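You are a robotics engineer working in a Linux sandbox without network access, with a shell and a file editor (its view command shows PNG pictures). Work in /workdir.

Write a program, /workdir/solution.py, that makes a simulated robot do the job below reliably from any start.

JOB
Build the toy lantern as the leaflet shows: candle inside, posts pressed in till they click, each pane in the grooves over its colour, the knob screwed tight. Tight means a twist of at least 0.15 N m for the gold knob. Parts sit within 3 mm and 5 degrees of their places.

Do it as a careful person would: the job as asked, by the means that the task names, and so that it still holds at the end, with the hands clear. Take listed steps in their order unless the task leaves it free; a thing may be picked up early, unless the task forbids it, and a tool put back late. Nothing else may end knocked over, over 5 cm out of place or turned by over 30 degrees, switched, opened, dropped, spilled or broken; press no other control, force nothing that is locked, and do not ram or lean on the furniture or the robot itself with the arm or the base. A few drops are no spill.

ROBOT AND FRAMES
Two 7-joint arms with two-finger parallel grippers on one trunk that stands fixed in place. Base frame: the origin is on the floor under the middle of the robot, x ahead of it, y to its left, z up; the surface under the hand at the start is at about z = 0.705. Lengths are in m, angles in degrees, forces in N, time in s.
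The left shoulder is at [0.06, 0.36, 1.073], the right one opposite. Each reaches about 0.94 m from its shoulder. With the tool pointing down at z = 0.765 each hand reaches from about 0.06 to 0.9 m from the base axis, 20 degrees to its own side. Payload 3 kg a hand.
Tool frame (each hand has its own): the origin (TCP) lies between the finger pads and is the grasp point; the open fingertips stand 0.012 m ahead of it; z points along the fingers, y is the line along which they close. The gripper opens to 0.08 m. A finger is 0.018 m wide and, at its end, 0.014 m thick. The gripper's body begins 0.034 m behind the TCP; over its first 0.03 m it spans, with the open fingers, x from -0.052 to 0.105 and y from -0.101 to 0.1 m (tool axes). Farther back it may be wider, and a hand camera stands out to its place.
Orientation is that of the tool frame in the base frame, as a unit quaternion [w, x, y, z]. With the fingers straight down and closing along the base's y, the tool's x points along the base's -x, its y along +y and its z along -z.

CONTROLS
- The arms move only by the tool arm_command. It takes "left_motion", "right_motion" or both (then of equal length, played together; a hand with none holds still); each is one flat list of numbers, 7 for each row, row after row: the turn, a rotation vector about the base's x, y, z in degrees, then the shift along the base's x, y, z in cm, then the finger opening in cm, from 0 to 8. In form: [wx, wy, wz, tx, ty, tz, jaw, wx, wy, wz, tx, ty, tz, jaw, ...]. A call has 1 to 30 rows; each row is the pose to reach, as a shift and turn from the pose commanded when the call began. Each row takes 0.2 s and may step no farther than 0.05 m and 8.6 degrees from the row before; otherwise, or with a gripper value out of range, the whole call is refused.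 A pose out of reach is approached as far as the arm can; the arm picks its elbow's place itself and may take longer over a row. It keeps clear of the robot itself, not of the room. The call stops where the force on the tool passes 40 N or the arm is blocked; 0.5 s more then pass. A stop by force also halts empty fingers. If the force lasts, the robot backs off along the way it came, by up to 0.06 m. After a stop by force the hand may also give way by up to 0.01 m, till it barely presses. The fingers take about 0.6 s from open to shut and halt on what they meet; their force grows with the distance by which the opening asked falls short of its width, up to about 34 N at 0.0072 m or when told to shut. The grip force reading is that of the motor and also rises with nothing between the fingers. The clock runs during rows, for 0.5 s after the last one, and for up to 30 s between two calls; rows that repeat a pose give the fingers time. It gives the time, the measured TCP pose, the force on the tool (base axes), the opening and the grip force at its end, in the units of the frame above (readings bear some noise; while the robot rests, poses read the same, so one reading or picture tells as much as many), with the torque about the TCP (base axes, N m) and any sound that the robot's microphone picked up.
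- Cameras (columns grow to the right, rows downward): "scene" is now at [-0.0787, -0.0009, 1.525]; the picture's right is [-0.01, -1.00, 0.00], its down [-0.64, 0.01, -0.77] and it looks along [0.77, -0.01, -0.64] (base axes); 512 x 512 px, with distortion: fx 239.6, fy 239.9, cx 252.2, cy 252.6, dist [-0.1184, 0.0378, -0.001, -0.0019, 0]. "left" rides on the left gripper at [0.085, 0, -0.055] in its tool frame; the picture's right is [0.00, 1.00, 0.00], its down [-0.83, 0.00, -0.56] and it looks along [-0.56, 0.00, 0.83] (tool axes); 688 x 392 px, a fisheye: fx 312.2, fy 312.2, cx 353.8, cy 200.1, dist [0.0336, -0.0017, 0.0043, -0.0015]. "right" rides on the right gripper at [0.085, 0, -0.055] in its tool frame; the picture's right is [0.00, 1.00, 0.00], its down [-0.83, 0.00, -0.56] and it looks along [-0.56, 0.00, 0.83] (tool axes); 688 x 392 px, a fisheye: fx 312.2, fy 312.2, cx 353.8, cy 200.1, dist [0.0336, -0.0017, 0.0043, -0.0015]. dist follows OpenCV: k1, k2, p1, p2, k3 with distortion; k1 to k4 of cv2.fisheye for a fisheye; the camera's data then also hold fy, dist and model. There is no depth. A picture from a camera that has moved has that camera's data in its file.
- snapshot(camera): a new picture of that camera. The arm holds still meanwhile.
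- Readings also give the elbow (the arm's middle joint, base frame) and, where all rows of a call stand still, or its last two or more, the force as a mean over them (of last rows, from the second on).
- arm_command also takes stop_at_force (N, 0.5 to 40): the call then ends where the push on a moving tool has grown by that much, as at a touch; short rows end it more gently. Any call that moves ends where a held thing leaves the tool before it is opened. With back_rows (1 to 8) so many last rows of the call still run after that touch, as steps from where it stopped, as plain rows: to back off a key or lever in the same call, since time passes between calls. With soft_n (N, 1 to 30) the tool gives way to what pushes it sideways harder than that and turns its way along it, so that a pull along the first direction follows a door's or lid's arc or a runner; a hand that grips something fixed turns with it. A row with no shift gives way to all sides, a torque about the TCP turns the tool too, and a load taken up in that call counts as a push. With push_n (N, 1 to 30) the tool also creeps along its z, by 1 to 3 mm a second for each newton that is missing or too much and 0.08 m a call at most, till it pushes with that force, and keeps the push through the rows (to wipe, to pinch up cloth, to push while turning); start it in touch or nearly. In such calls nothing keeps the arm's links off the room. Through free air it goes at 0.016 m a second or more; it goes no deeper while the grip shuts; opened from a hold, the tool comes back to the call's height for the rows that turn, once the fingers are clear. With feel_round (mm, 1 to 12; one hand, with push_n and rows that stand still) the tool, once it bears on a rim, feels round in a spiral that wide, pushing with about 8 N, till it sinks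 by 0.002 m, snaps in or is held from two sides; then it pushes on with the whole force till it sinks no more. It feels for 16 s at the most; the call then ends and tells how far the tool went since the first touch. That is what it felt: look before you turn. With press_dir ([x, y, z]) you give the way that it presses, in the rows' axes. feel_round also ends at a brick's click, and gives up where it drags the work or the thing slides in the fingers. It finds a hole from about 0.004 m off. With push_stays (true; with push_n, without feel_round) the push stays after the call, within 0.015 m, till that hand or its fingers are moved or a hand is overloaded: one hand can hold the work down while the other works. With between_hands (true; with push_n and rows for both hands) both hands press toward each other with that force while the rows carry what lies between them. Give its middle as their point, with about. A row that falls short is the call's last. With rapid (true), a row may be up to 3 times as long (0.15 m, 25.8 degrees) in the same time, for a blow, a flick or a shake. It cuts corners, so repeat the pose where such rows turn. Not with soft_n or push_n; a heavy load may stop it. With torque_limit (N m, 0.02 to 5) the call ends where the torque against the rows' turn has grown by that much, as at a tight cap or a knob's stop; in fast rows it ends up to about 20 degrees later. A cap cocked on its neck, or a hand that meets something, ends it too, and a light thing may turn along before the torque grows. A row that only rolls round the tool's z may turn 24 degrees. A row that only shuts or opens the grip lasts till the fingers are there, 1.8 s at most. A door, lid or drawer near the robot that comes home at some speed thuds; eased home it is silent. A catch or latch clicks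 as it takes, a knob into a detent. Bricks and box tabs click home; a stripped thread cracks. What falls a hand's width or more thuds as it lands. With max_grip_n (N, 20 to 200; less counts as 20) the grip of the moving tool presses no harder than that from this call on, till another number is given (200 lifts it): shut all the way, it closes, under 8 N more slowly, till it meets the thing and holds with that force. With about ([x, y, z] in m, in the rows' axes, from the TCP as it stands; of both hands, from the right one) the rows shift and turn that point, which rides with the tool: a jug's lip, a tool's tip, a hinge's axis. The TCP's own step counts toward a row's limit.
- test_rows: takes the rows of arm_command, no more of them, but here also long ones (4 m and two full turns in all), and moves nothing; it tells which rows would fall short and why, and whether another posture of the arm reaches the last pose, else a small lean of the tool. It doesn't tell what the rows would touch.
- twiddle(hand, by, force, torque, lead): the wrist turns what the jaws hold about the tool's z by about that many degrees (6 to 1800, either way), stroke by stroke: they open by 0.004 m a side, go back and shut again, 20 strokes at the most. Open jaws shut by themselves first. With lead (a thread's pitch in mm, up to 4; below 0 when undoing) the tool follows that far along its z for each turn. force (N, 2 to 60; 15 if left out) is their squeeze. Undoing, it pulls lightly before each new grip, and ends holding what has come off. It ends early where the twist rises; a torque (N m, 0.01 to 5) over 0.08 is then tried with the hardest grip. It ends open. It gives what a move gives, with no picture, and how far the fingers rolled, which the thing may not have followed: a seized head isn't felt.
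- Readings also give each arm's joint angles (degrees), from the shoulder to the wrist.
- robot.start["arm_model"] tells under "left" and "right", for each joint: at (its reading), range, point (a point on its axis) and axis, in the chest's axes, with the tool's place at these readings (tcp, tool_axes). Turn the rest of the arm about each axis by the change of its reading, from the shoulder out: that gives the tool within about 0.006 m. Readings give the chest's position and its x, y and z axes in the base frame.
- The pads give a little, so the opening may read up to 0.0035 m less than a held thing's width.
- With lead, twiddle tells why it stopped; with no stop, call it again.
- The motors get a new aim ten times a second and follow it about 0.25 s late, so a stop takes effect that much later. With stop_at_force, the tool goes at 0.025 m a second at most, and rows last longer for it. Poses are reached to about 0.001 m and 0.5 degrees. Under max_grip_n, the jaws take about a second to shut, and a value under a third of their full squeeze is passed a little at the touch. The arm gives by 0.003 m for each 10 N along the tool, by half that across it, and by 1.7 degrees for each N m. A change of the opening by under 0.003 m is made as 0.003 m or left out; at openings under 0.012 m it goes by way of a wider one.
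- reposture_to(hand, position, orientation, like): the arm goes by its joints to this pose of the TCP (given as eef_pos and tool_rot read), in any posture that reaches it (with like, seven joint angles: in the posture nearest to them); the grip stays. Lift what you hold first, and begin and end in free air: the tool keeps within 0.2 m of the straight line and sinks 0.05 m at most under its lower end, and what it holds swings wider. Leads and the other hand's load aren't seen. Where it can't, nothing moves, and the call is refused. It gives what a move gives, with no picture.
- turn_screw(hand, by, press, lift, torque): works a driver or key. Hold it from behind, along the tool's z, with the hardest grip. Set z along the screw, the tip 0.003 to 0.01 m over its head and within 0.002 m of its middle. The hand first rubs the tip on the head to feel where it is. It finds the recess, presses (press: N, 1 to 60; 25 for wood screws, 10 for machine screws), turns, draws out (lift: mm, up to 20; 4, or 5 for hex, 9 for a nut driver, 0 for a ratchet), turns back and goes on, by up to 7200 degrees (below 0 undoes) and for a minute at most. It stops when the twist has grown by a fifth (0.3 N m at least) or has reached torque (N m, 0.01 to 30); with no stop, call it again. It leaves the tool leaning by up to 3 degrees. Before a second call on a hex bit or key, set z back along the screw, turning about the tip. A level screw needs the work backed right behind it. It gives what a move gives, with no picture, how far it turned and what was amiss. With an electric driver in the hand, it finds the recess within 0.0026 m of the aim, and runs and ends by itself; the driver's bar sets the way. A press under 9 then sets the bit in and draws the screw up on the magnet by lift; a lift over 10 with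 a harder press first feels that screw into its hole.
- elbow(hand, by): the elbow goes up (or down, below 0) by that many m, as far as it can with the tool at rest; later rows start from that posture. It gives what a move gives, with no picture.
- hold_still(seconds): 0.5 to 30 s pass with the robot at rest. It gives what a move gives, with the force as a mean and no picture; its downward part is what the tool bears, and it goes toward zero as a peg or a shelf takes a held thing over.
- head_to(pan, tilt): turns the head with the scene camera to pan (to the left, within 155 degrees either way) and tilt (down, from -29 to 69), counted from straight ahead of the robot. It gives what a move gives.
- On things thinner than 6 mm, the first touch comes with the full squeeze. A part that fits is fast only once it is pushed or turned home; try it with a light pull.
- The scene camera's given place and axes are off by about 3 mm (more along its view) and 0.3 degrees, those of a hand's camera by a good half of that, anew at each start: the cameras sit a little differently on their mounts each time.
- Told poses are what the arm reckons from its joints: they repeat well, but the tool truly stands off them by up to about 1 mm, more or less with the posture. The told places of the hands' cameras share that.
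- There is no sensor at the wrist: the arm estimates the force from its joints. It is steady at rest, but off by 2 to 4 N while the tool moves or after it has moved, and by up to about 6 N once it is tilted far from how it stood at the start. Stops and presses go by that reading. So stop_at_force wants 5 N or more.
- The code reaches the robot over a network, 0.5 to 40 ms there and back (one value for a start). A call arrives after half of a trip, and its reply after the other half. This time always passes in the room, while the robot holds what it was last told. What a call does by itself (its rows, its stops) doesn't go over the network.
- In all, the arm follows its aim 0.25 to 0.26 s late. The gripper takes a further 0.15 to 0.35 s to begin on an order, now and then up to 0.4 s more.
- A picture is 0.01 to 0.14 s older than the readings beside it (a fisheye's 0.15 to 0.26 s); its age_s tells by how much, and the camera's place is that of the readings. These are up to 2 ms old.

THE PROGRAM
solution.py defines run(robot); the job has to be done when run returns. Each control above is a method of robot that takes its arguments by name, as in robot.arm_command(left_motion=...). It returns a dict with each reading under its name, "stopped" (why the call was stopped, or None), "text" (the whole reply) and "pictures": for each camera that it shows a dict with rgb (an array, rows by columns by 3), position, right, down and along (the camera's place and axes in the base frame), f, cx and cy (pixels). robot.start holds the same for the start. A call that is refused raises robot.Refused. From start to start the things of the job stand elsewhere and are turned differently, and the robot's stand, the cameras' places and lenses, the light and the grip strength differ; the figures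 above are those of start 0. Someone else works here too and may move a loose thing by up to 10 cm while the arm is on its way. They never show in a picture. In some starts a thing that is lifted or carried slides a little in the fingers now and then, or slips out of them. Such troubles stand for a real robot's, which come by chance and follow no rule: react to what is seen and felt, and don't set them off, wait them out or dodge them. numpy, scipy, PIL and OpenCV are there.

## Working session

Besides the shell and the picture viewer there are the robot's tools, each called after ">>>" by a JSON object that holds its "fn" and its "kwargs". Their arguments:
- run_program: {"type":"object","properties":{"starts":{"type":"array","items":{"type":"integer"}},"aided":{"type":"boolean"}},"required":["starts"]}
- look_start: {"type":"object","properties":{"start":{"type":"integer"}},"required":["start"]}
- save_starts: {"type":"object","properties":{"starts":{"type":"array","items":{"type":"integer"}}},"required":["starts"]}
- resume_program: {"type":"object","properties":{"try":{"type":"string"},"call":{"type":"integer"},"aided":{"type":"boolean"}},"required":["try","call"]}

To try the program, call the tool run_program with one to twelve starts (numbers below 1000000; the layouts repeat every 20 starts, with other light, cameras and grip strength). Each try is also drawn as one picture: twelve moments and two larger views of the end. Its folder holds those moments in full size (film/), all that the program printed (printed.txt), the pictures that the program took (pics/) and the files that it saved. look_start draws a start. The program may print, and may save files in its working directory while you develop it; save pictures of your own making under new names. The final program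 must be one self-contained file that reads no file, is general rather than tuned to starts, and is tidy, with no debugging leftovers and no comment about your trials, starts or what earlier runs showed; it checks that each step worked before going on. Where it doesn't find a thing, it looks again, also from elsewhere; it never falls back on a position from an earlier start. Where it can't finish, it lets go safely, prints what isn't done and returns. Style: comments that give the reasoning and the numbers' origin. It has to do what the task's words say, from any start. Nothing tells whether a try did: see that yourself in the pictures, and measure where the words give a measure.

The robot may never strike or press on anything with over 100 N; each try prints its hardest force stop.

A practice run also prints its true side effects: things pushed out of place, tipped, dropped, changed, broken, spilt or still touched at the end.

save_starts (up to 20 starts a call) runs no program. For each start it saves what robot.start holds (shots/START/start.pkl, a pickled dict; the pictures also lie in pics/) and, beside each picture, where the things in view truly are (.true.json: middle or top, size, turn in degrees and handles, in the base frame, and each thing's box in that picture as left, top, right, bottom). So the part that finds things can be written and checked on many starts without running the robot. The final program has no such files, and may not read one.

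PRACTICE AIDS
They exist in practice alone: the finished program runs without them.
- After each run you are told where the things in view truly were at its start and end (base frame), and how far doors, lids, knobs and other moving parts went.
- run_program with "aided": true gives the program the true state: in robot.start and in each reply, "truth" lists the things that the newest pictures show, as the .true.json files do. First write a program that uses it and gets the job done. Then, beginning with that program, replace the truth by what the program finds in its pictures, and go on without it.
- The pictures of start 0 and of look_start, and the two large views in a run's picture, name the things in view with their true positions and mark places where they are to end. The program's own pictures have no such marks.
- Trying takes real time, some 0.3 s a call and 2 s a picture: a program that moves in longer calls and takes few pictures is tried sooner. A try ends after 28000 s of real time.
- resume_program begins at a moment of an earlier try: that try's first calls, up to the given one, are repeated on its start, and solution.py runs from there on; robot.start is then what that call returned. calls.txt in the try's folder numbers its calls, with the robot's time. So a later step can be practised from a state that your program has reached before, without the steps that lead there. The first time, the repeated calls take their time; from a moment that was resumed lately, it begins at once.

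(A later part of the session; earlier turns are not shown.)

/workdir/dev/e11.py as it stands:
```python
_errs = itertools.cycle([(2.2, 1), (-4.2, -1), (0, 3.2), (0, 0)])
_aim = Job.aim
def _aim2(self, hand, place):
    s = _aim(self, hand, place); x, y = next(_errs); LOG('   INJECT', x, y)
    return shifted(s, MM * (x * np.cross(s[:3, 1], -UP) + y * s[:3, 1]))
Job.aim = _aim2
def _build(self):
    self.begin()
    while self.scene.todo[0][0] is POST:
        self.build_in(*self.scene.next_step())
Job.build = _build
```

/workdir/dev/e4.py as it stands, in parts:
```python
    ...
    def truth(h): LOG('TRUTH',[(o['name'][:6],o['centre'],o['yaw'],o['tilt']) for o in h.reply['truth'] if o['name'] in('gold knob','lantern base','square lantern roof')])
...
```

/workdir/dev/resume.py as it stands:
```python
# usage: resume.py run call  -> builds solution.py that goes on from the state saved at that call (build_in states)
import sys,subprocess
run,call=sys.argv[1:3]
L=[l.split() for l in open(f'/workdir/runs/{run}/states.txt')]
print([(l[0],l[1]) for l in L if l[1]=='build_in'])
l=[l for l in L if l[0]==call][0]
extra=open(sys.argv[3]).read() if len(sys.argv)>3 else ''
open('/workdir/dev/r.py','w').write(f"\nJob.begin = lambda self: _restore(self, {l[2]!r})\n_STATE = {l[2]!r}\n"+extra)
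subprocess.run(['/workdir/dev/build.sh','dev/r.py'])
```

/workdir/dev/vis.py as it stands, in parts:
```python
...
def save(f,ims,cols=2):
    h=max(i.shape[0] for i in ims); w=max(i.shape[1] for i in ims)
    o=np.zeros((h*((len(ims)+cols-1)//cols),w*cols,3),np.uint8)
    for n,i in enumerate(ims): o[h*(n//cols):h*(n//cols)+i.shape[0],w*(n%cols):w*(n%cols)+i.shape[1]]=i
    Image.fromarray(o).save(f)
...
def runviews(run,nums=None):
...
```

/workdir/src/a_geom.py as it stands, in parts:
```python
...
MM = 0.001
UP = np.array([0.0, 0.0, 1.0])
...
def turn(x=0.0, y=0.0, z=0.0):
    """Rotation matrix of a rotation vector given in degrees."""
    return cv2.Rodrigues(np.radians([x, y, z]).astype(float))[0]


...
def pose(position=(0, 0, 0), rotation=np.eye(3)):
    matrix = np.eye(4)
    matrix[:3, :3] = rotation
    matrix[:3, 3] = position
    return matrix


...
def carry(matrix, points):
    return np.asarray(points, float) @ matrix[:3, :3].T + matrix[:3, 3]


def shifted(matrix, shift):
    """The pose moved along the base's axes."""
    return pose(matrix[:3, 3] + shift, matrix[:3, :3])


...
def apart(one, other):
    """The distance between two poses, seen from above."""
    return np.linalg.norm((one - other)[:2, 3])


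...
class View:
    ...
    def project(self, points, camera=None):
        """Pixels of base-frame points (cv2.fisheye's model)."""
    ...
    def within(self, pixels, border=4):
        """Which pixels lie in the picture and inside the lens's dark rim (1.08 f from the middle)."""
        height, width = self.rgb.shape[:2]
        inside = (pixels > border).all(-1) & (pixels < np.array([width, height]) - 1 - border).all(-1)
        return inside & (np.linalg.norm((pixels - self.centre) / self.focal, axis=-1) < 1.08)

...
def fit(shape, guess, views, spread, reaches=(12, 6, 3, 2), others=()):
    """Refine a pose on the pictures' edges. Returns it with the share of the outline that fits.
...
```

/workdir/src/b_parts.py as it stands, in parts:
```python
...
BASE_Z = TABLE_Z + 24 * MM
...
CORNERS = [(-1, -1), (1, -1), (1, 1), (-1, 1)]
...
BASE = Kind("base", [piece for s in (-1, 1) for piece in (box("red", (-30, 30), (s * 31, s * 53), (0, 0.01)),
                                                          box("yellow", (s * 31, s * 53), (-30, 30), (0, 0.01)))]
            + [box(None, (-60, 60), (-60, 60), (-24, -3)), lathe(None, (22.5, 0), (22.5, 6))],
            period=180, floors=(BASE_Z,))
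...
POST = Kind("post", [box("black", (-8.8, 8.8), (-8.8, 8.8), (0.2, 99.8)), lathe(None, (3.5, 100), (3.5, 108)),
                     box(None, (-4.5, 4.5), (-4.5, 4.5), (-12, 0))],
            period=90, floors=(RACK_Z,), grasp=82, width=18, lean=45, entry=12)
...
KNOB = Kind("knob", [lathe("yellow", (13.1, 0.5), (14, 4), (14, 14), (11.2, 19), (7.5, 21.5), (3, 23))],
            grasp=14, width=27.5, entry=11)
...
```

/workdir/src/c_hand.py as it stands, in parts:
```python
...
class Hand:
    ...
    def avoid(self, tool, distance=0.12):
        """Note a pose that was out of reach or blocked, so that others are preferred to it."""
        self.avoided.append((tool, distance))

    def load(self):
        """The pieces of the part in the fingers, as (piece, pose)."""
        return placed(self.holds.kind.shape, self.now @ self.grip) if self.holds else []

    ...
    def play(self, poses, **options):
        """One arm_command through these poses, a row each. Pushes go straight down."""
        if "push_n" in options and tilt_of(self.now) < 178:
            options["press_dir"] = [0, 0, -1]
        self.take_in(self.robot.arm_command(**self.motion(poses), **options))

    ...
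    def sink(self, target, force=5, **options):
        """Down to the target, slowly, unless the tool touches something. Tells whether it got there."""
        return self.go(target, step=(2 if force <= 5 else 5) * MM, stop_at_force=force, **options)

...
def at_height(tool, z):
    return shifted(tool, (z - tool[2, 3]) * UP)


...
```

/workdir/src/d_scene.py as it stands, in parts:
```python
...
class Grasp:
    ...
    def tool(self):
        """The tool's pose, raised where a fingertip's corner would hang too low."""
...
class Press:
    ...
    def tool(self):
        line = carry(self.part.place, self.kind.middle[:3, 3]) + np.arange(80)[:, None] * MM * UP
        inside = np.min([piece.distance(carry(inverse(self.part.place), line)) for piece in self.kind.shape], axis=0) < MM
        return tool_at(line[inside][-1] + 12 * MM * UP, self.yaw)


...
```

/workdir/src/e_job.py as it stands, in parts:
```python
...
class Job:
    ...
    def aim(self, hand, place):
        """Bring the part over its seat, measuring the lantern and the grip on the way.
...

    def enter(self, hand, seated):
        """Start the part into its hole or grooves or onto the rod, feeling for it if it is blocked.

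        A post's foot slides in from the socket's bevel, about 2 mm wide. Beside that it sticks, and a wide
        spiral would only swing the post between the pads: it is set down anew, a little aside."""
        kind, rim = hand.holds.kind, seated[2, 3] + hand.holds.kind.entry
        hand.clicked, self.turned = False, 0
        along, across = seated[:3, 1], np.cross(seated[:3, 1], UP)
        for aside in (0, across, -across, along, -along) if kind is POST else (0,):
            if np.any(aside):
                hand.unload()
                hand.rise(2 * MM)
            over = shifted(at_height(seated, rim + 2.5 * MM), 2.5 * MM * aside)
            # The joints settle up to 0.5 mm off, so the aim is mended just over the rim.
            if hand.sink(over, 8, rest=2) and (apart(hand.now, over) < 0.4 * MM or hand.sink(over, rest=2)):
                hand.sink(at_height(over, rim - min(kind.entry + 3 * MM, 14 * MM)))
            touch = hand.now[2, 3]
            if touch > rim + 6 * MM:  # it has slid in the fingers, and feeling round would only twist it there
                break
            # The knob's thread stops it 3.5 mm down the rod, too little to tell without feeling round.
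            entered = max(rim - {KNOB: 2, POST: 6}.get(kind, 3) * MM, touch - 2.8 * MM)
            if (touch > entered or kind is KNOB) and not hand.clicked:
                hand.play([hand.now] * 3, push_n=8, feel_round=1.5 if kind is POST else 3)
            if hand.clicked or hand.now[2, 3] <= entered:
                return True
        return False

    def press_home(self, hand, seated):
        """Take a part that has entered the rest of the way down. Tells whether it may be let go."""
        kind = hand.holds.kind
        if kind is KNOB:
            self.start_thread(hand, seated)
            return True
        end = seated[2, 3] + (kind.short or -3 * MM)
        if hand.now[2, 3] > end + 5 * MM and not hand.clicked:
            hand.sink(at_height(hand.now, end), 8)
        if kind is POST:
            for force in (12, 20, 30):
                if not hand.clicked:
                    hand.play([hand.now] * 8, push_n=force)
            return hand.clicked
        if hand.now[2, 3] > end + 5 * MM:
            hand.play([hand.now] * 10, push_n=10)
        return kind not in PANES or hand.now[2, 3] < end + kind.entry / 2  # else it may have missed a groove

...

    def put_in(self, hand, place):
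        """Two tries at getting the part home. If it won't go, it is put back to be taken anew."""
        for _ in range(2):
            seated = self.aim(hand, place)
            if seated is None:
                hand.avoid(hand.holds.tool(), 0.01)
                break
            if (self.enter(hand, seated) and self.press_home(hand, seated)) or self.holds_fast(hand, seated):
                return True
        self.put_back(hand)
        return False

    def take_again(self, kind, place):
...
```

>>> {"fn": "resume_program", "kwargs": {"try": "046_start533", "call": 71, "aided": true}}

```text
start 533: the program ran to its end; ended at 582 s after 201 calls; force stops 0; side effects: none; picture: runs/048_start533/film.png
truly, at the start (base frame, m): lantern base middle [0.706, -0.01, 0.72], turned 65.0 degrees; toy candle middle [0.474, 0.184, 0.729], turned -95.0 degrees; red picture pane middle [0.732, -0.21, 0.759], turned -90.0 degrees; yellow picture pane middle [0.672, -0.21, 0.759], turned -90.0 degrees; yellow picture pane middle [0.552, -0.21, 0.759], turned -90.0 degrees; red picture pane middle [0.612, -0.21, 0.759], turned -90.0 degrees; square lantern roof middle [0.584, -0.352, 0.758], turned -90.0 degrees; green lantern bead middle [0.638, 0.219, 0.718], turned -48.0 degrees; round lantern roof middle [0.72, -0.345, 0.724], turned -90.0 degrees; lantern post middle [0.705, 0.38, 0.774], turned -90.0 degrees; lantern post middle [0.705, 0.32, 0.774], turned -90.0 degrees; lantern post middle [0.705, 0.26, 0.774], turned -90.0 degrees; lantern post middle [0.705, 0.2, 0.774], turned -90.0 degrees; gold knob middle [0.502, 0.004, 0.716], turned 107.0 degrees; tray of lantern posts middle [0.645, 0.29, 0.715], turned -90.0 degrees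; tray of lantern panes middle [0.64, -0.29, 0.716], turned -90.0 degrees
truly, at the end (base frame, m): lantern base middle [0.706, -0.009, 0.72], turned 65.0 degrees; toy candle middle [0.706, -0.009, 0.753], turned -120.0 degrees; red picture pane middle [0.732, -0.21, 0.759], turned -90.0 degrees; yellow picture pane middle [0.672, -0.21, 0.759], turned -90.0 degrees; yellow picture pane middle [0.552, -0.21, 0.759], turned -90.0 degrees; red picture pane middle [0.612, -0.21, 0.759], turned -90.0 degrees; square lantern roof middle [0.584, -0.352, 0.758], turned -90.0 degrees; green lantern bead middle [0.638, 0.219, 0.718], turned -48.0 degrees; round lantern roof middle [0.72, -0.345, 0.724], turned -90.0 degrees; lantern post middle [0.727, -0.065, 0.777], turned -25.0 degrees; lantern post middle [0.762, 0.012, 0.777], turned -25.0 degrees; lantern post middle [0.685, 0.047, 0.777], turned -25.0 degrees; lantern post middle [0.65, -0.029, 0.777], turned -114.0 degrees; gold knob middle [0.502, 0.004, 0.716], turned 107.0 degrees; tray of lantern panes middle [0.64, -0.29, 0.716], turned -90.0 degrees; tray of lantern posts middle [0.645, 0.29, 0.715], turned -90.0 degrees
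truly, parts that move: left birch drawer slides from 0 (shut) to 304 (open) mm: 0 at the start, 0 to 0 on the way, 0 at the end; top grey drawer slides from 0 (shut) to 296 (open) mm: 0 at the start, 0 to 0 on the way, 0 at the end
The lantern is built and its knob is tight.
```

```bash
cd /workdir && awk '/INJECT/,/< press_home|< holds_fast/' runs/048_start533/log.txt | grep -E "INJECT|TOUCH|first touch|^<" | sed 's/ G [0-9.]* E.*//; s/the left tool went since the first touch//; s/row . (left hand)://; s/it sank and bears again, or is held from two sides/SANK/' | cut -c1-170
```

```text
   INJECT 2.2 1
    c21 t128 l [723.9 -62.5 825.4 -6.1 -13.9 -24.5] F -0.1 0.3 -0.3 Tz 0.0 w 18.2  TOUCH  T[9, -1, 35] tilt 0
    c22 t145 l [724.9 -62.3 825.1 -6.4 -13.9 -24.1] F -0.2 0.0 8.9 Tz -0.06 w 18.2  [': [0.0007, 0.0003, 0.0]'] T[10, 0, 35] tilt 1
    c26 t149 l [726.4 -63.9 825.2 -6.5 -13.8 -24.6] F -2.2 -1.7 0.6 Tz 0.11 w 18.2  TOUCH  T[10, 0, 35] tilt 1
    c27 t166 l [726.9 -63.6 824.9 -6.4 -14.1 -23.8] F -2.0 -0.2 8.6 Tz 0.03 w 18.2  [': [0.0004, 0.0003, -0.0001]'] T[10, -1, 34] tilt 1
    c32 t172 l [722.6 -62.0 825.0 -6.4 -13.5 -24.5] F -2.2 1.3 1.2 Tz 0.01 w 18.2  TOUCH  T[11, -1, 34] tilt 2
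    c33 t189 l [723.6 -61.7 825.1 -6.3 -13.5 -23.6] F -3.8 -0.7 9.1 Tz 0.05 w 18.2  [': [0.0007, 0.0003, -0.0001]'] T[11, -1, 35] tilt 2
    c37 t193 l [725.1 -60.6 825.0 -6.4 -14.0 -24.6] F -2.2 -0.2 1.1 Tz 0.09 w 18.2  TOUCH  T[11, 0, 34] tilt 2
    c38 t210 l [726.0 -60.8 824.9 -6.0 -13.9 -24.0] F -2.0 1.3 7.0 Tz 0.07 w 18.2  [': [0.0007, -0.0001, 0.0]'] T[11, 0, 34] tilt 2
    c43 t215 l [723.3 -65.0 824.9 -6.2 -13.8 -24.5] F -0.4 1.7 1.3 Tz 0.02 w 18.2  TOUCH  T[11, -1, 34] tilt 2
    c44 t232 l [724.2 -65.0 824.9 -6.3 -13.7 -24.0] F -1.9 -3.9 6.6 Tz 0.07 w 18.2  [': [0.0008, 0.0002, -0.0001]'] T[10, 0, 34] tilt 2
< enter False 
< holds_fast False 
   INJECT -4.2 -1
    c56 t244 l [729.4 -67.8 824.8 -7.3 -16.1 -24.7] F -1.8 0.8 0.4 Tz 0.07 w 18.2  TOUCH  T[11, 0, 34] tilt 0
    c57 t261 l [729.7 -68.1 824.8 -7.1 -16.5 -23.6] F -3.1 0.5 7.9 Tz -0.06 w 18.2  [': [0.0001, -0.0002, -0.0001]'] T[11, 0, 34] tilt 0
    c61 t265 l [732.3 -68.4 824.9 -7.2 -15.9 -24.5] F -0.7 0.4 0.1 Tz -0.01 w 18.2  TOUCH  T[11, -1, 34] tilt 0
    c62 t282 l [732.6 -68.4 824.8 -7.3 -16.2 -23.8] F 0.9 -1.0 8.0 Tz -0.1 w 18.2  [': [0.0001, 0.0001, -0.0001]'] T[11, -1, 34] tilt 0
< enter True 
< press_home True 
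   INJECT 0 3.2
    c92 t321 l [762.9 14.8 824.6 -6.7 -13.5 -24.3] F -2.5 0.5 0.6 Tz 0.09 w 18.2  TOUCH  T[9, 0, 34] tilt 0
    c93 t338 l [763.7 14.9 824.4 -6.6 -13.5 -23.4] F -4.8 -0.9 9.4 Tz 0.07 w 18.2  [': [0.0006, 0.0003, 0.0]'] T[9, -1, 34] tilt 1
    c97 t342 l [765.6 13.8 824.4 -6.2 -13.5 -24.4] F -0.2 0.0 -0.2 Tz 0.0 w 18.2  TOUCH  T[9, -1, 34] tilt 1
    c98 t359 l [766.5 13.8 824.3 -6.4 -13.6 -23.4] F -2.7 -0.3 8.0 Tz -0.03 w 18.2  [': [0.0007, 0.0003, 0.0]'] T[10, -1, 34] tilt 1
    c102 t363 l [760.7 15.2 824.5 -6.2 -13.8 -24.6] F -1.3 -0.1 -0.5 Tz 0.14 w 18.2  TOUCH  T[10, -1, 34] tilt 1
    c103 t380 l [761.3 15.3 824.5 -6.2 -13.8 -23.7] F -0.2 0.2 6.8 Tz -0.05 w 18.2  [': [0.0004, 0.0001, 0.0]'] T[10, -1, 34] tilt 1
    c108 t386 l [764.3 17.0 824.2 -6.4 -13.4 -24.0] F -0.5 1.7 0.0 Tz 0.01 w 18.2  TOUCH  T[10, 0, 34] tilt 1
    c109 t403 l [765.0 17.0 824.4 -6.5 -13.9 -23.5] F -2.2 -0.7 7.3 Tz 0.04 w 18.2  [': [0.0005, 0.0002, -0.0001]'] T[10, 0, 34] tilt 1
    c113 t407 l [762.2 11.8 824.1 -6.5 -13.5 -24.4] F -0.1 1.5 -1.0 Tz 0.1 w 18.2  TOUCH  T[10, 0, 34] tilt 2
    c114 t424 l [762.7 11.5 824.0 -6.3 -13.8 -24.0] F -2.9 -0.5 7.5 Tz 0.06 w 18.2  [': [0.0002, -0.0001, -0.0001]'] T[11, 0, 33] tilt 2
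< enter False 
< holds_fast False 
   INJECT 0 0
    c126 t437 l [762.2 11.3 813.4 -7.3 -15.5 -24.6] F -1.4 -0.7 -0.8 Tz 0.11 w 18.2  TOUCH  T[10, 0, 34] tilt 0
< enter True 
< press_home True 
   INJECT 2.2 1
    c151 t468 l [683.2 48.0 822.8 0.1 -0.0 -23.9] F -0.8 -1.8 -0.1 Tz 0.12 w 18.2  TOUCH  T[0, 0, 34] tilt 0
    c152 t485 l [683.4 48.8 822.7 -0.6 -0.5 -23.2] F -1.3 -1.9 9.2 Tz 0.04 w 18.2  [': [-0.0001, 0.0006, 0.0]'] T[0, -1, 34] tilt 0
    c157 t490 l [685.9 47.5 822.7 0.2 0.3 -24.0] F -2.3 0.9 0.4 Tz 0.07 w 18.2  TOUCH  T[1, 0, 34] tilt 1
    c158 t500 l [686.1 47.6 810.6 -0.1 -0.1 -25.2] F -0.4 0.8 2.2 Tz 0.09 w 18.2  SANK [': [-0.0001, 0.0003, -0.0118]', 'heard: snap'] T[0, 0, 34] tilt 0
< enter True 
< press_home True 
   INJECT -4.2 -1
    c182 t526 l [652.8 -30.7 821.9 -0.2 0.2 -24.5] F -1.1 -0.5 1.4 Tz 0.18 w 18.2  TOUCH  T[1, 0, 33] tilt 0
    c183 t543 l [653.6 -30.7 822.1 -0.3 0.2 -23.7] F -1.0 1.2 7.1 Tz 0.09 w 18.2  [': [0.0004, 0.0001, 0.0]'] T[0, 0, 33] tilt 0
    c187 t547 l [655.3 -32.0 822.3 0.0 0.2 -24.7] F 0.7 1.1 0.4 Tz 0.15 w 18.2  TOUCH  T[0, 0, 33] tilt 1
    c188 t564 l [656.2 -31.9 821.9 -0.0 0.4 -23.5] F -3.7 0.6 7.6 Tz 0.15 w 18.2  [': [0.0005, 0.0, 0.0]'] T[1, 0, 33] tilt 1
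    c192 t570 l [651.5 -29.9 811.5 0.2 0.2 -24.5] F -0.6 1.7 1.0 Tz 0.09 w 18.2  TOUCH  T[0, 0, 34] tilt 1
< enter True 
< press_home True 
```

```bash
cd /workdir && python3 - <<'E'
import pickle,numpy as np
import cv2
R=pickle.load(open('/tmp/postrows.pkl','rb'))
F=np.array([r[3] for r in R if r[4] and r[9] and r[8]],float); G=np.array([r[5] for r in R if r[4] and r[9] and r[8]],float)
D=G-F; r=np.hypot(D[:,0],D[:,1])
print('dz hist',np.histogram(D[:,2],np.arange(-13,-8,.5)))
for a,b in ((0,.5),(.5,1),(1,1.5),(1.5,2),(2,5)):
    m=(r>=a)&(r<b); print(a,b,m.sum(),D[m,2].mean().round(2),D[m,2].std().round(2))
print(np.histogram2d(D[:,0],D[:,1],[np.arange(-3.5,4),np.arange(-3.5,4)])[0].astype(int))
E
cat > /tmp/t.py <<'E'
exec(open('/workdir/dev/vis.py').read())
V=runviews('046_start533',[9,12,13,14,33])
st=pose([.706,-.010,BASE_Z],turn(z=65))
ims=[]
for n,v in V.items():
    b,_=fit(BASE.shape,st,[v],(5,5,1,.1,.1,3))
    for a,c in CORNERS[:]:
        p=v.project(carry(b,[a*.042,c*.042,0])); 
        if v.within(p,20):
            im=np.clip(v.rgb**.8*190,0,255).astype(np.uint8)[int(p[1])-18:int(p[1])+18,int(p[0])-18:int(p[0])+18]
            ims.append(cv2.resize(im,None,fx=5,fy=5,interpolation=cv2.INTER_CUBIC)[::-1,::-1])
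save('/tmp/a.png',ims[:14],7)
E
python3 /tmp/t.py
```

```text
dz hist (array([ 0,  0,  1, 11, 50, 51, 16,  4,  0]), array([-13. , -12.5, -12. , -11.5, -11. , -10.5, -10. ,  -9.5,  -9. ,
        -8.5]))
0 0.5 27 -10.55 0.31
0.5 1 46 -10.52 0.46
1 1.5 28 -10.56 0.4
1.5 2 14 -10.51 0.48
2 5 18 -10.31 0.59
[[ 0  0  1  4  1  0  0]
 [ 0  0  1  3  1  0  1]
 [ 0  0  3  9  4  0  1]
 [ 0  0 10 33 17  1  1]
 [ 0  0  5 13 12  2  0]
 [ 0  0  2  6  1  0  0]
 [ 0  0  0  0  0  0  0]]
```

View /tmp/a.png

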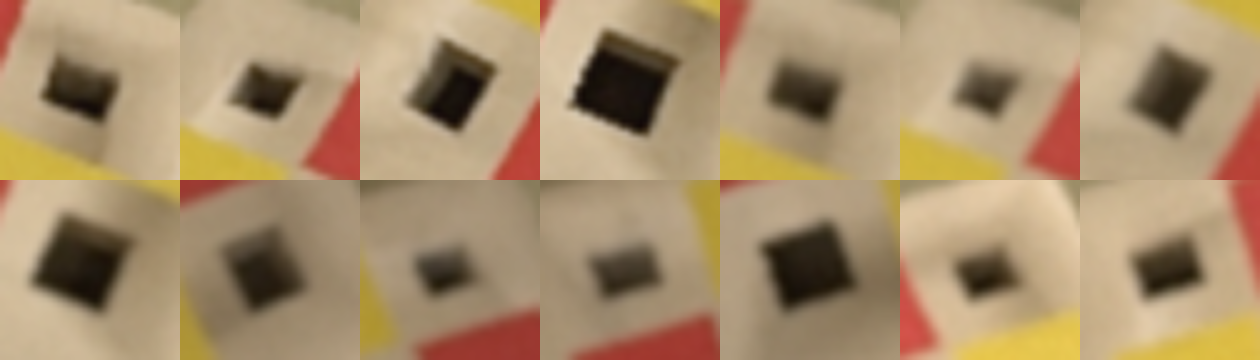

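```bash
cd /workdir && python3 - <<'E'
p='src/e_job.py'; s=open(p).read()
old=s[s.index('    def enter(self'):s.index('    def press_home')]
new='''    def enter(self, hand, seated):
        """Start the part into its hole or grooves or onto the rod, feeling for it if it is blocked."""
        kind, rim = hand.holds.kind, seated[2, 3] + hand.holds.kind.entry
        hand.clicked, self.turned = False, 0
        over = at_height(seated, rim + 2.5 * MM)
        # The joints settle up to 0.5 mm off, so the aim is mended just over the rim.
        free = hand.sink(over, 8, rest=2) and (apart(hand.now, over) < 0.4 * MM or hand.sink(over, rest=2))
        if free:
            hand.sink(at_height(seated, rim - min(kind.entry + 3 * MM, 14 * MM)))
        touch = hand.now[2, 3]
        if touch > rim + 6 * MM:  # it has slid in the fingers, and feeling round would only twist it there
            return False
        # The knob's thread stops it 3.5 mm down the rod, too little to tell without feeling round.
        entered = max(rim - {KNOB: 2, POST: 6}.get(kind, 3) * MM, touch - 2.8 * MM)
        if (touch > entered or kind is KNOB) and not hand.clicked:
            hand.play([hand.now] * 3, push_n=8, feel_round=3)
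        return hand.clicked or hand.now[2, 3] <= entered

'''
s=s.replace(old,new)
old=s[s.index('    def put_in(self'):s.index('            if (self.enter(hand, seated) and')]
new='''    def put_in(self, hand, place):
        """Some tries at getting the part home. If it won't go, it is put back to be taken anew.

        A post's foot finds its socket only from within its bevel, 1.5 mm. Farther off it sticks and the post
        swings between the pads, so the later tries aim a little farther from the camera, and nearer."""
        for aside in (0, 1.5, -1.5) if hand.holds.kind is POST else (0, 0):
            seated = self.aim(hand, place)
            if seated is None:
                hand.avoid(hand.holds.tool(), 0.01)
                break
            seated = shifted(seated, aside * MM * np.cross(seated[:3, 1], UP))
'''
s=s.replace(old,new)
open(p,'w').write(s)
s=open('dev/e11.py').read()
s=s.replace("itertools.cycle([(2.2, 1), (-4.2, -1), (0, 3.2), (0, 0)])","[(1.5, 0), (-3.5, -0.5), (1, 1), (0, 0)]").replace("next(_errs)","_errs[len(self.scene.built) - 1]")
# last post: three forced misses, then put back into the rack and taken anew
s+='''
_enter = Job.enter; _n3 = [0]
def _enter2(self, hand, seated):
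    if len(self.scene.built) == 4 and _n3[0] < 3:
        _n3[0] += 1; seated = shifted(seated, 7 * MM * np.cross(seated[:3, 1], -UP))
    return _enter(self, hand, seated)
Job.enter = _enter2
'''
open('dev/e11.py','w').write(s)
E
python3 dev/resume.py 046_start533 71 dev/e11.py
```

```text
[('46', 'build_in'), ('71', 'build_in'), ('95', 'build_in'), ('120', 'build_in')]
```

>>> {"fn": "resume_program", "kwargs": {"try": "046_start533", "call": 71, "aided": true}}

```text
start 533: the program ran to its end; ended at 406 s after 190 calls; force stops 0; side effects: none; picture: runs/049_start533/film.png
truly, at the start (base frame, m): lantern base middle [0.706, -0.01, 0.72], turned 65.0 degrees; toy candle middle [0.474, 0.184, 0.729], turned -95.0 degrees; red picture pane middle [0.732, -0.21, 0.759], turned -90.0 degrees; yellow picture pane middle [0.672, -0.21, 0.759], turned -90.0 degrees; yellow picture pane middle [0.552, -0.21, 0.759], turned -90.0 degrees; red picture pane middle [0.612, -0.21, 0.759], turned -90.0 degrees; square lantern roof middle [0.584, -0.352, 0.758], turned -90.0 degrees; green lantern bead middle [0.638, 0.219, 0.718], turned -48.0 degrees; round lantern roof middle [0.72, -0.345, 0.724], turned -90.0 degrees; lantern post middle [0.705, 0.38, 0.774], turned -90.0 degrees; lantern post middle [0.705, 0.32, 0.774], turned -90.0 degrees; lantern post middle [0.705, 0.26, 0.774], turned -90.0 degrees; lantern post middle [0.705, 0.2, 0.774], turned -90.0 degrees; gold knob middle [0.502, 0.004, 0.716], turned 107.0 degrees; tray of lantern posts middle [0.645, 0.29, 0.715], turned -90.0 degrees; tray of lantern panes middle [0.64, -0.29, 0.716], turned -90.0 degrees
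truly, at the end (base frame, m): lantern base middle [0.705, -0.01, 0.72], turned 65.0 degrees; toy candle middle [0.705, -0.01, 0.753], turned -121.0 degrees; red picture pane middle [0.732, -0.21, 0.759], turned -90.0 degrees; yellow picture pane middle [0.672, -0.21, 0.759], turned -90.0 degrees; yellow picture pane middle [0.552, -0.21, 0.759], turned -90.0 degrees; red picture pane middle [0.612, -0.21, 0.759], turned -90.0 degrees; square lantern roof middle [0.584, -0.352, 0.758], turned -90.0 degrees; green lantern bead middle [0.637, 0.219, 0.718], turned -48.0 degrees; round lantern roof middle [0.72, -0.345, 0.724], turned -90.0 degrees; lantern post middle [0.725, -0.065, 0.777], turned -25.0 degrees; lantern post middle [0.761, 0.01, 0.777], turned -26.0 degrees; lantern post middle [0.685, 0.046, 0.777], turned -25.0 degrees; lantern post middle [0.649, -0.029, 0.777], turned -115.0 degrees; gold knob middle [0.502, 0.004, 0.716], turned 107.0 degrees; tray of lantern panes middle [0.64, -0.29, 0.716], turned -90.0 degrees; tray of lantern posts middle [0.644, 0.29, 0.715], turned -90.0 degrees
truly, parts that move: left birch drawer slides from 0 (shut) to 304 (open) mm: 0 at the start, 0 to 0 on the way, 0 at the end; top grey drawer slides from 0 (shut) to 296 (open) mm: 0 at the start, 0 to 0 on the way, 0 at the end
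The post is put back.
The lantern is built and its knob is tight.
```

```bash
cd /workdir && grep -E "INJECT|TOUCH|first touch|^< (enter|press|holds|inspect)|^> (put_back|build_in|look)" runs/049_start533/log.txt | sed 's/ G [0-9.]* E.*//; s/the left tool went since the first touch//; s/row [0-9]* (left hand)://; s/it sank and bears again, or is held from two sides/SANK/; s/F .* w 1/w 1/' | cut -c1-150
```

```text
> build_in post 
   INJECT 1.5 0
    c21 t128 l [724.4 -64.5 824.5 -6.3 -13.3 -25.0] w 18.2  TOUCH  T[9, -1, 34] tilt 0
    c22 t145 l [723.3 -63.1 824.0 -7.1 -13.4 -25.7] w 18.2  [': [-0.0012, 0.0015, -0.0005]'] T[10, 0, 33] tilt 2
< enter False 
< holds_fast False 
   INJECT 1.5 0
    c34 t157 l [728.2 -65.6 822.9 -6.4 -14.9 -24.2] w 18.2  TOUCH  T[11, 0, 33] tilt 1
    c35 t160 l [728.0 -66.5 812.1 -6.2 -14.3 -24.3] w 18.2  SANK [': [0.0002, -0.0005, -0.0104]', 'heard: snap'] T[11, 0, 34] tilt 1
< enter True 
< press_home True 
< inspect -0.4 
> build_in post 
   INJECT -3.5 -0.5
    c59 t188 l [764.0 9.3 824.2 -6.5 -13.4 -24.9] w 18.2  TOUCH  T[10, -1, 35] tilt 0
    c60 t193 l [762.2 10.4 812.9 -6.3 -13.7 -25.1] w 18.2  SANK [': [-0.0022, 0.0013, -0.0114]', 'heard: snap'] T[10, -1, 34] tilt 0
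< enter True 
< press_home True 
< inspect -0.3 
> build_in post 
   INJECT 1 1
    c84 t221 l [683.4 48.3 822.0 0.1 -0.4 -24.8] w 18.2  TOUCH  T[0, -1, 33] tilt 0
    c85 t238 l [682.3 45.9 821.6 -0.0 -0.7 -25.5] w 18.2  [': [-0.0016, -0.0023, -0.0007]'] T[3, 0, 33] tilt 3
< enter False 
< holds_fast False 
   INJECT 1 1
    c96 t250 l [685.1 46.5 810.5 -1.6 -3.2 -24.8] w 18.2  TOUCH  T[3, -1, 32] tilt 0
< enter True 
< press_home True 
< inspect -0.4 
> build_in post 
   INJECT 0 0
    c121 t279 l [641.4 -25.2 822.6 -0.0 -0.7 -25.0] w 18.2  TOUCH  T[-1, -1, 34] tilt 1
    c122 t296 l [641.3 -22.0 821.7 -1.0 -0.2 -26.0] w 18.2  [': [-0.0006, 0.0035, -0.0008]'] T[1, -1, 33] tilt 2
< enter False 
< holds_fast False 
   INJECT 0 0
    c134 t307 l [643.7 -26.8 821.6 0.3 -0.7 -24.8] w 18.2  TOUCH  T[1, -1, 33] tilt 1
    c135 t324 l [643.7 -24.9 820.7 -0.3 -0.6 -26.4] w 18.2  [': [-0.0002, 0.0019, -0.0008]'] T[2, -1, 32] tilt 3
< enter False 
< holds_fast False 
   INJECT 0 0
    c147 t336 l [642.1 -26.0 820.8 -0.4 -2.0 -24.8] w 18.2  TOUCH  T[2, -1, 32] tilt 1
    c148 t353 l [640.2 -26.4 819.9 -0.7 -3.0 -25.8] w 18.2  [': [-0.0023, -0.0001, -0.0007]'] T[3, 0, 31] tilt 3
< enter False 
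< holds_fast False 
> put_back left
    c157 t366 l [704.2 201.2 804.9 -0.1 -5.0 0.6] w 18.2  TOUCH  T[3, 0, 31] tilt 0
< enter True 
   INJECT 0 0
    c181 t394 l [648.5 -29.3 811.2 0.4 0.0 -25.4] w 18.2  TOUCH  T[-1, -1, 33] tilt 0
< enter True 
< press_home True 
< inspect -0.5 
```

```bash
cd /workdir; awk '/slipped|> build_in yellow/{f=1} f' runs/046_start535/log.txt | awk '/> build_in yellow/{n++} n>=2' | grep -vE "^    c[0-9]+ .* (1020\.|1019\.)" | cut -c1-200 | sed 's/ G [0-9.]* E.*//' | head -90; python3 - <<'E'
import json
last=None
for l in open('/workdir/runs/046_start535/truth.txt'):
    c,t=json.loads(l)
    p=[(o[1],o[2],o[3]) for o in t if o[0].startswith('yellow pic') and o[1][1]<-0.2]
    if p and p!=last and c>255: print(c,p); last=p
E
```

```text
> build_in yellow pane 
> fetch yellow pane 
> survey 
> find_lantern 
< find_lantern True [505.2 -111.5 728.9 0.0 0.0 -34.7]
> find_parts 
< find_parts False square roof[434.8 -452.5 709.9 0.0 0.0 0.1] bead[373.5 369.0 704.7 0.0 0.0 0.0] round roof[570.9 -444.7 709.8 0.0 0.0 0.0] knob[407.9 184.9 709.8 0.0 0.0 0.0] trays 2
> survey 
> find_lantern 
< find_lantern True [505.1 -111.5 728.8 0.0 0.0 -34.8]
> find_parts 
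< find_parts False square roof[435.6 -457.2 705.6 0.0 0.0 -0.2] bead[373.3 369.4 704.9 0.0 0.0 0.0] round roof[570.0 -444.8 709.9 0.0 0.0 0.0] knob[408.1 184.9 710.1 0.0 0.0 0.0] trays 2
> survey 
> find_lantern 
< find_lantern True [505.2 -111.3 728.8 0.0 0.0 -34.9]
> find_parts 
< find_parts False square roof[434.2 -454.1 706.7 0.0 0.0 -0.2] bead[373.6 369.4 705.0 0.0 0.0 0.0] round roof[570.5 -444.5 709.7 0.0 0.0 0.0] knob[408.1 185.3 710.0 0.0 0.0 0.0] trays 2
> survey 
> find_lantern 
< find_lantern True [505.4 -111.5 728.8 0.0 0.0 -34.7]
> find_parts 
< find_parts False square roof[434.8 -452.5 710.0 0.0 0.0 0.1] bead[373.4 369.1 704.8 0.0 0.0 0.0] round roof[570.8 -444.8 709.7 0.0 0.0 0.0] knob[408.2 185.0 709.8 0.0 0.0 0.0] trays 2
> survey 
> find_lantern 
< find_lantern True [505.0 -111.6 728.8 0.0 0.0 -34.8]
> find_parts 
< find_parts False square roof[435.5 -456.9 705.5 0.0 0.0 -0.5] bead[373.2 369.4 704.9 0.0 0.0 0.0] round roof[569.9 -444.8 709.7 0.0 0.0 0.0] knob[407.7 184.8 709.9 0.0 0.0 0.0] trays 2
> survey 
> find_lantern 
< find_lantern True [505.0 -111.4 728.8 0.0 0.0 -34.9]
> find_parts 
< find_parts False square roof[434.4 -454.2 706.5 0.0 0.0 -0.3] bead[373.6 369.3 704.9 0.0 0.0 0.0] round roof[570.5 -444.5 709.7 0.0 0.0 0.0] knob[408.1 185.2 710.0 0.0 0.0 0.0] trays 2
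> survey 
> find_lantern 
< find_lantern True [505.2 -111.6 728.8 0.0 0.0 -34.8]
> find_parts 
< find_parts False square roof[434.7 -452.7 709.7 0.0 0.0 -0.0] bead[373.6 369.0 704.7 0.0 0.0 0.0] round roof[571.0 -444.9 709.5 0.0 0.0 0.0] knob[407.9 184.7 709.9 0.0 0.0 0.0] trays 2
> survey 
> find_lantern 
< find_lantern True [505.1 -111.7 728.8 0.0 0.0 -34.8]
> find_parts 
< find_parts False square roof[435.6 -457.4 705.3 0.0 0.0 -0.7] bead[373.6 369.3 704.9 0.0 0.0 0.0] round roof[570.0 -444.9 709.8 0.0 0.0 0.0] knob[407.9 184.7 709.9 0.0 0.0 0.0] trays 2
> survey 
> find_lantern 
< find_lantern True [504.8 -111.5 728.9 0.0 0.0 -34.9]
> find_parts 
< find_parts False square roof[434.2 -452.4 710.0 0.0 0.0 0.0] bead[373.6 368.8 705.0 0.0 0.0 0.0] round roof[570.5 -444.7 709.6 0.0 0.0 0.0] knob[407.9 184.8 710.0 0.0 0.0 0.0] trays 2
> survey 
> find_lantern 
< find_lantern True [505.1 -111.6 728.7 0.0 0.0 -34.7]
> find_parts 
< find_parts False square roof[434.8 -452.8 709.8 0.0 0.0 0.0] bead[373.7 368.7 704.9 0.0 0.0 0.0] round roof[570.7 -444.7 709.7 0.0 0.0 0.0] knob[408.1 184.6 709.9 0.0 0.0 0.0] trays 2
> survey 
> find_lantern 
< find_lantern True [505.0 -111.4 728.5 0.0 0.0 -34.8]
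> find_parts 
< find_parts False square roof[434.5 -452.3 710.1 0.0 0.0 0.2] bead[373.5 369.4 705.0 0.0 0.0 0.0] round roof[569.8 -444.9 709.5 0.0 0.0 0.0] knob[407.8 184.8 710.0 0.0 0.0 0.0] trays 2
> survey 
> find_lantern 
< find_lantern True [504.8 -111.7 728.9 0.0 0.0 -34.9]
> find_parts 
< find_parts False square roof[434.5 -452.7 709.9 0.0 0.0 -0.1] bead[373.4 368.9 705.0 0.0 0.0 0.0] round roof[570.4 -444.5 709.7 0.0 0.0 0.0] knob[407.8 185.1 710.0 0.0 0.0 0.0] trays 2
> clear_away
258 [([0.522, -0.31, 0.759], -90.0, 2), ([0.458, -0.353, 0.725], -90.0, 90)]
284 [([0.519, -0.31, 0.759], -90.0, 2), ([0.458, -0.353, 0.725], -90.0, 90)]
285 [([0.517, -0.31, 0.759], -90.0, 5), ([0.458, -0.353, 0.725], -90.0, 90)]
286 [([0.517, -0.31, 0.759], -90.0, 4), ([0.458, -0.353, 0.725], -90.0, 90)]
319 [([0.518, -0.31, 0.759], -90.0, 4), ([0.458, -0.353, 0.725], -90.0, 90)]
320 [([0.517, -0.31, 0.759], -90.0, 5), ([0.458, -0.353, 0.725], -90.0, 90)]
321 [([0.516, -0.31, 0.759], -90.0, 6), ([0.458, -0.353, 0.725], -90.0, 90)]
322 [([0.517, -0.31, 0.759], -90.0, 4), ([0.458, -0.353, 0.725], -90.0, 90)]
361 [([0.517, -0.31, 0.782], -90.0, 4), ([0.458, -0.353, 0.725], -90.0, 90)]
363 [([0.458, -0.353, 0.725], -90.0, 90)]
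```

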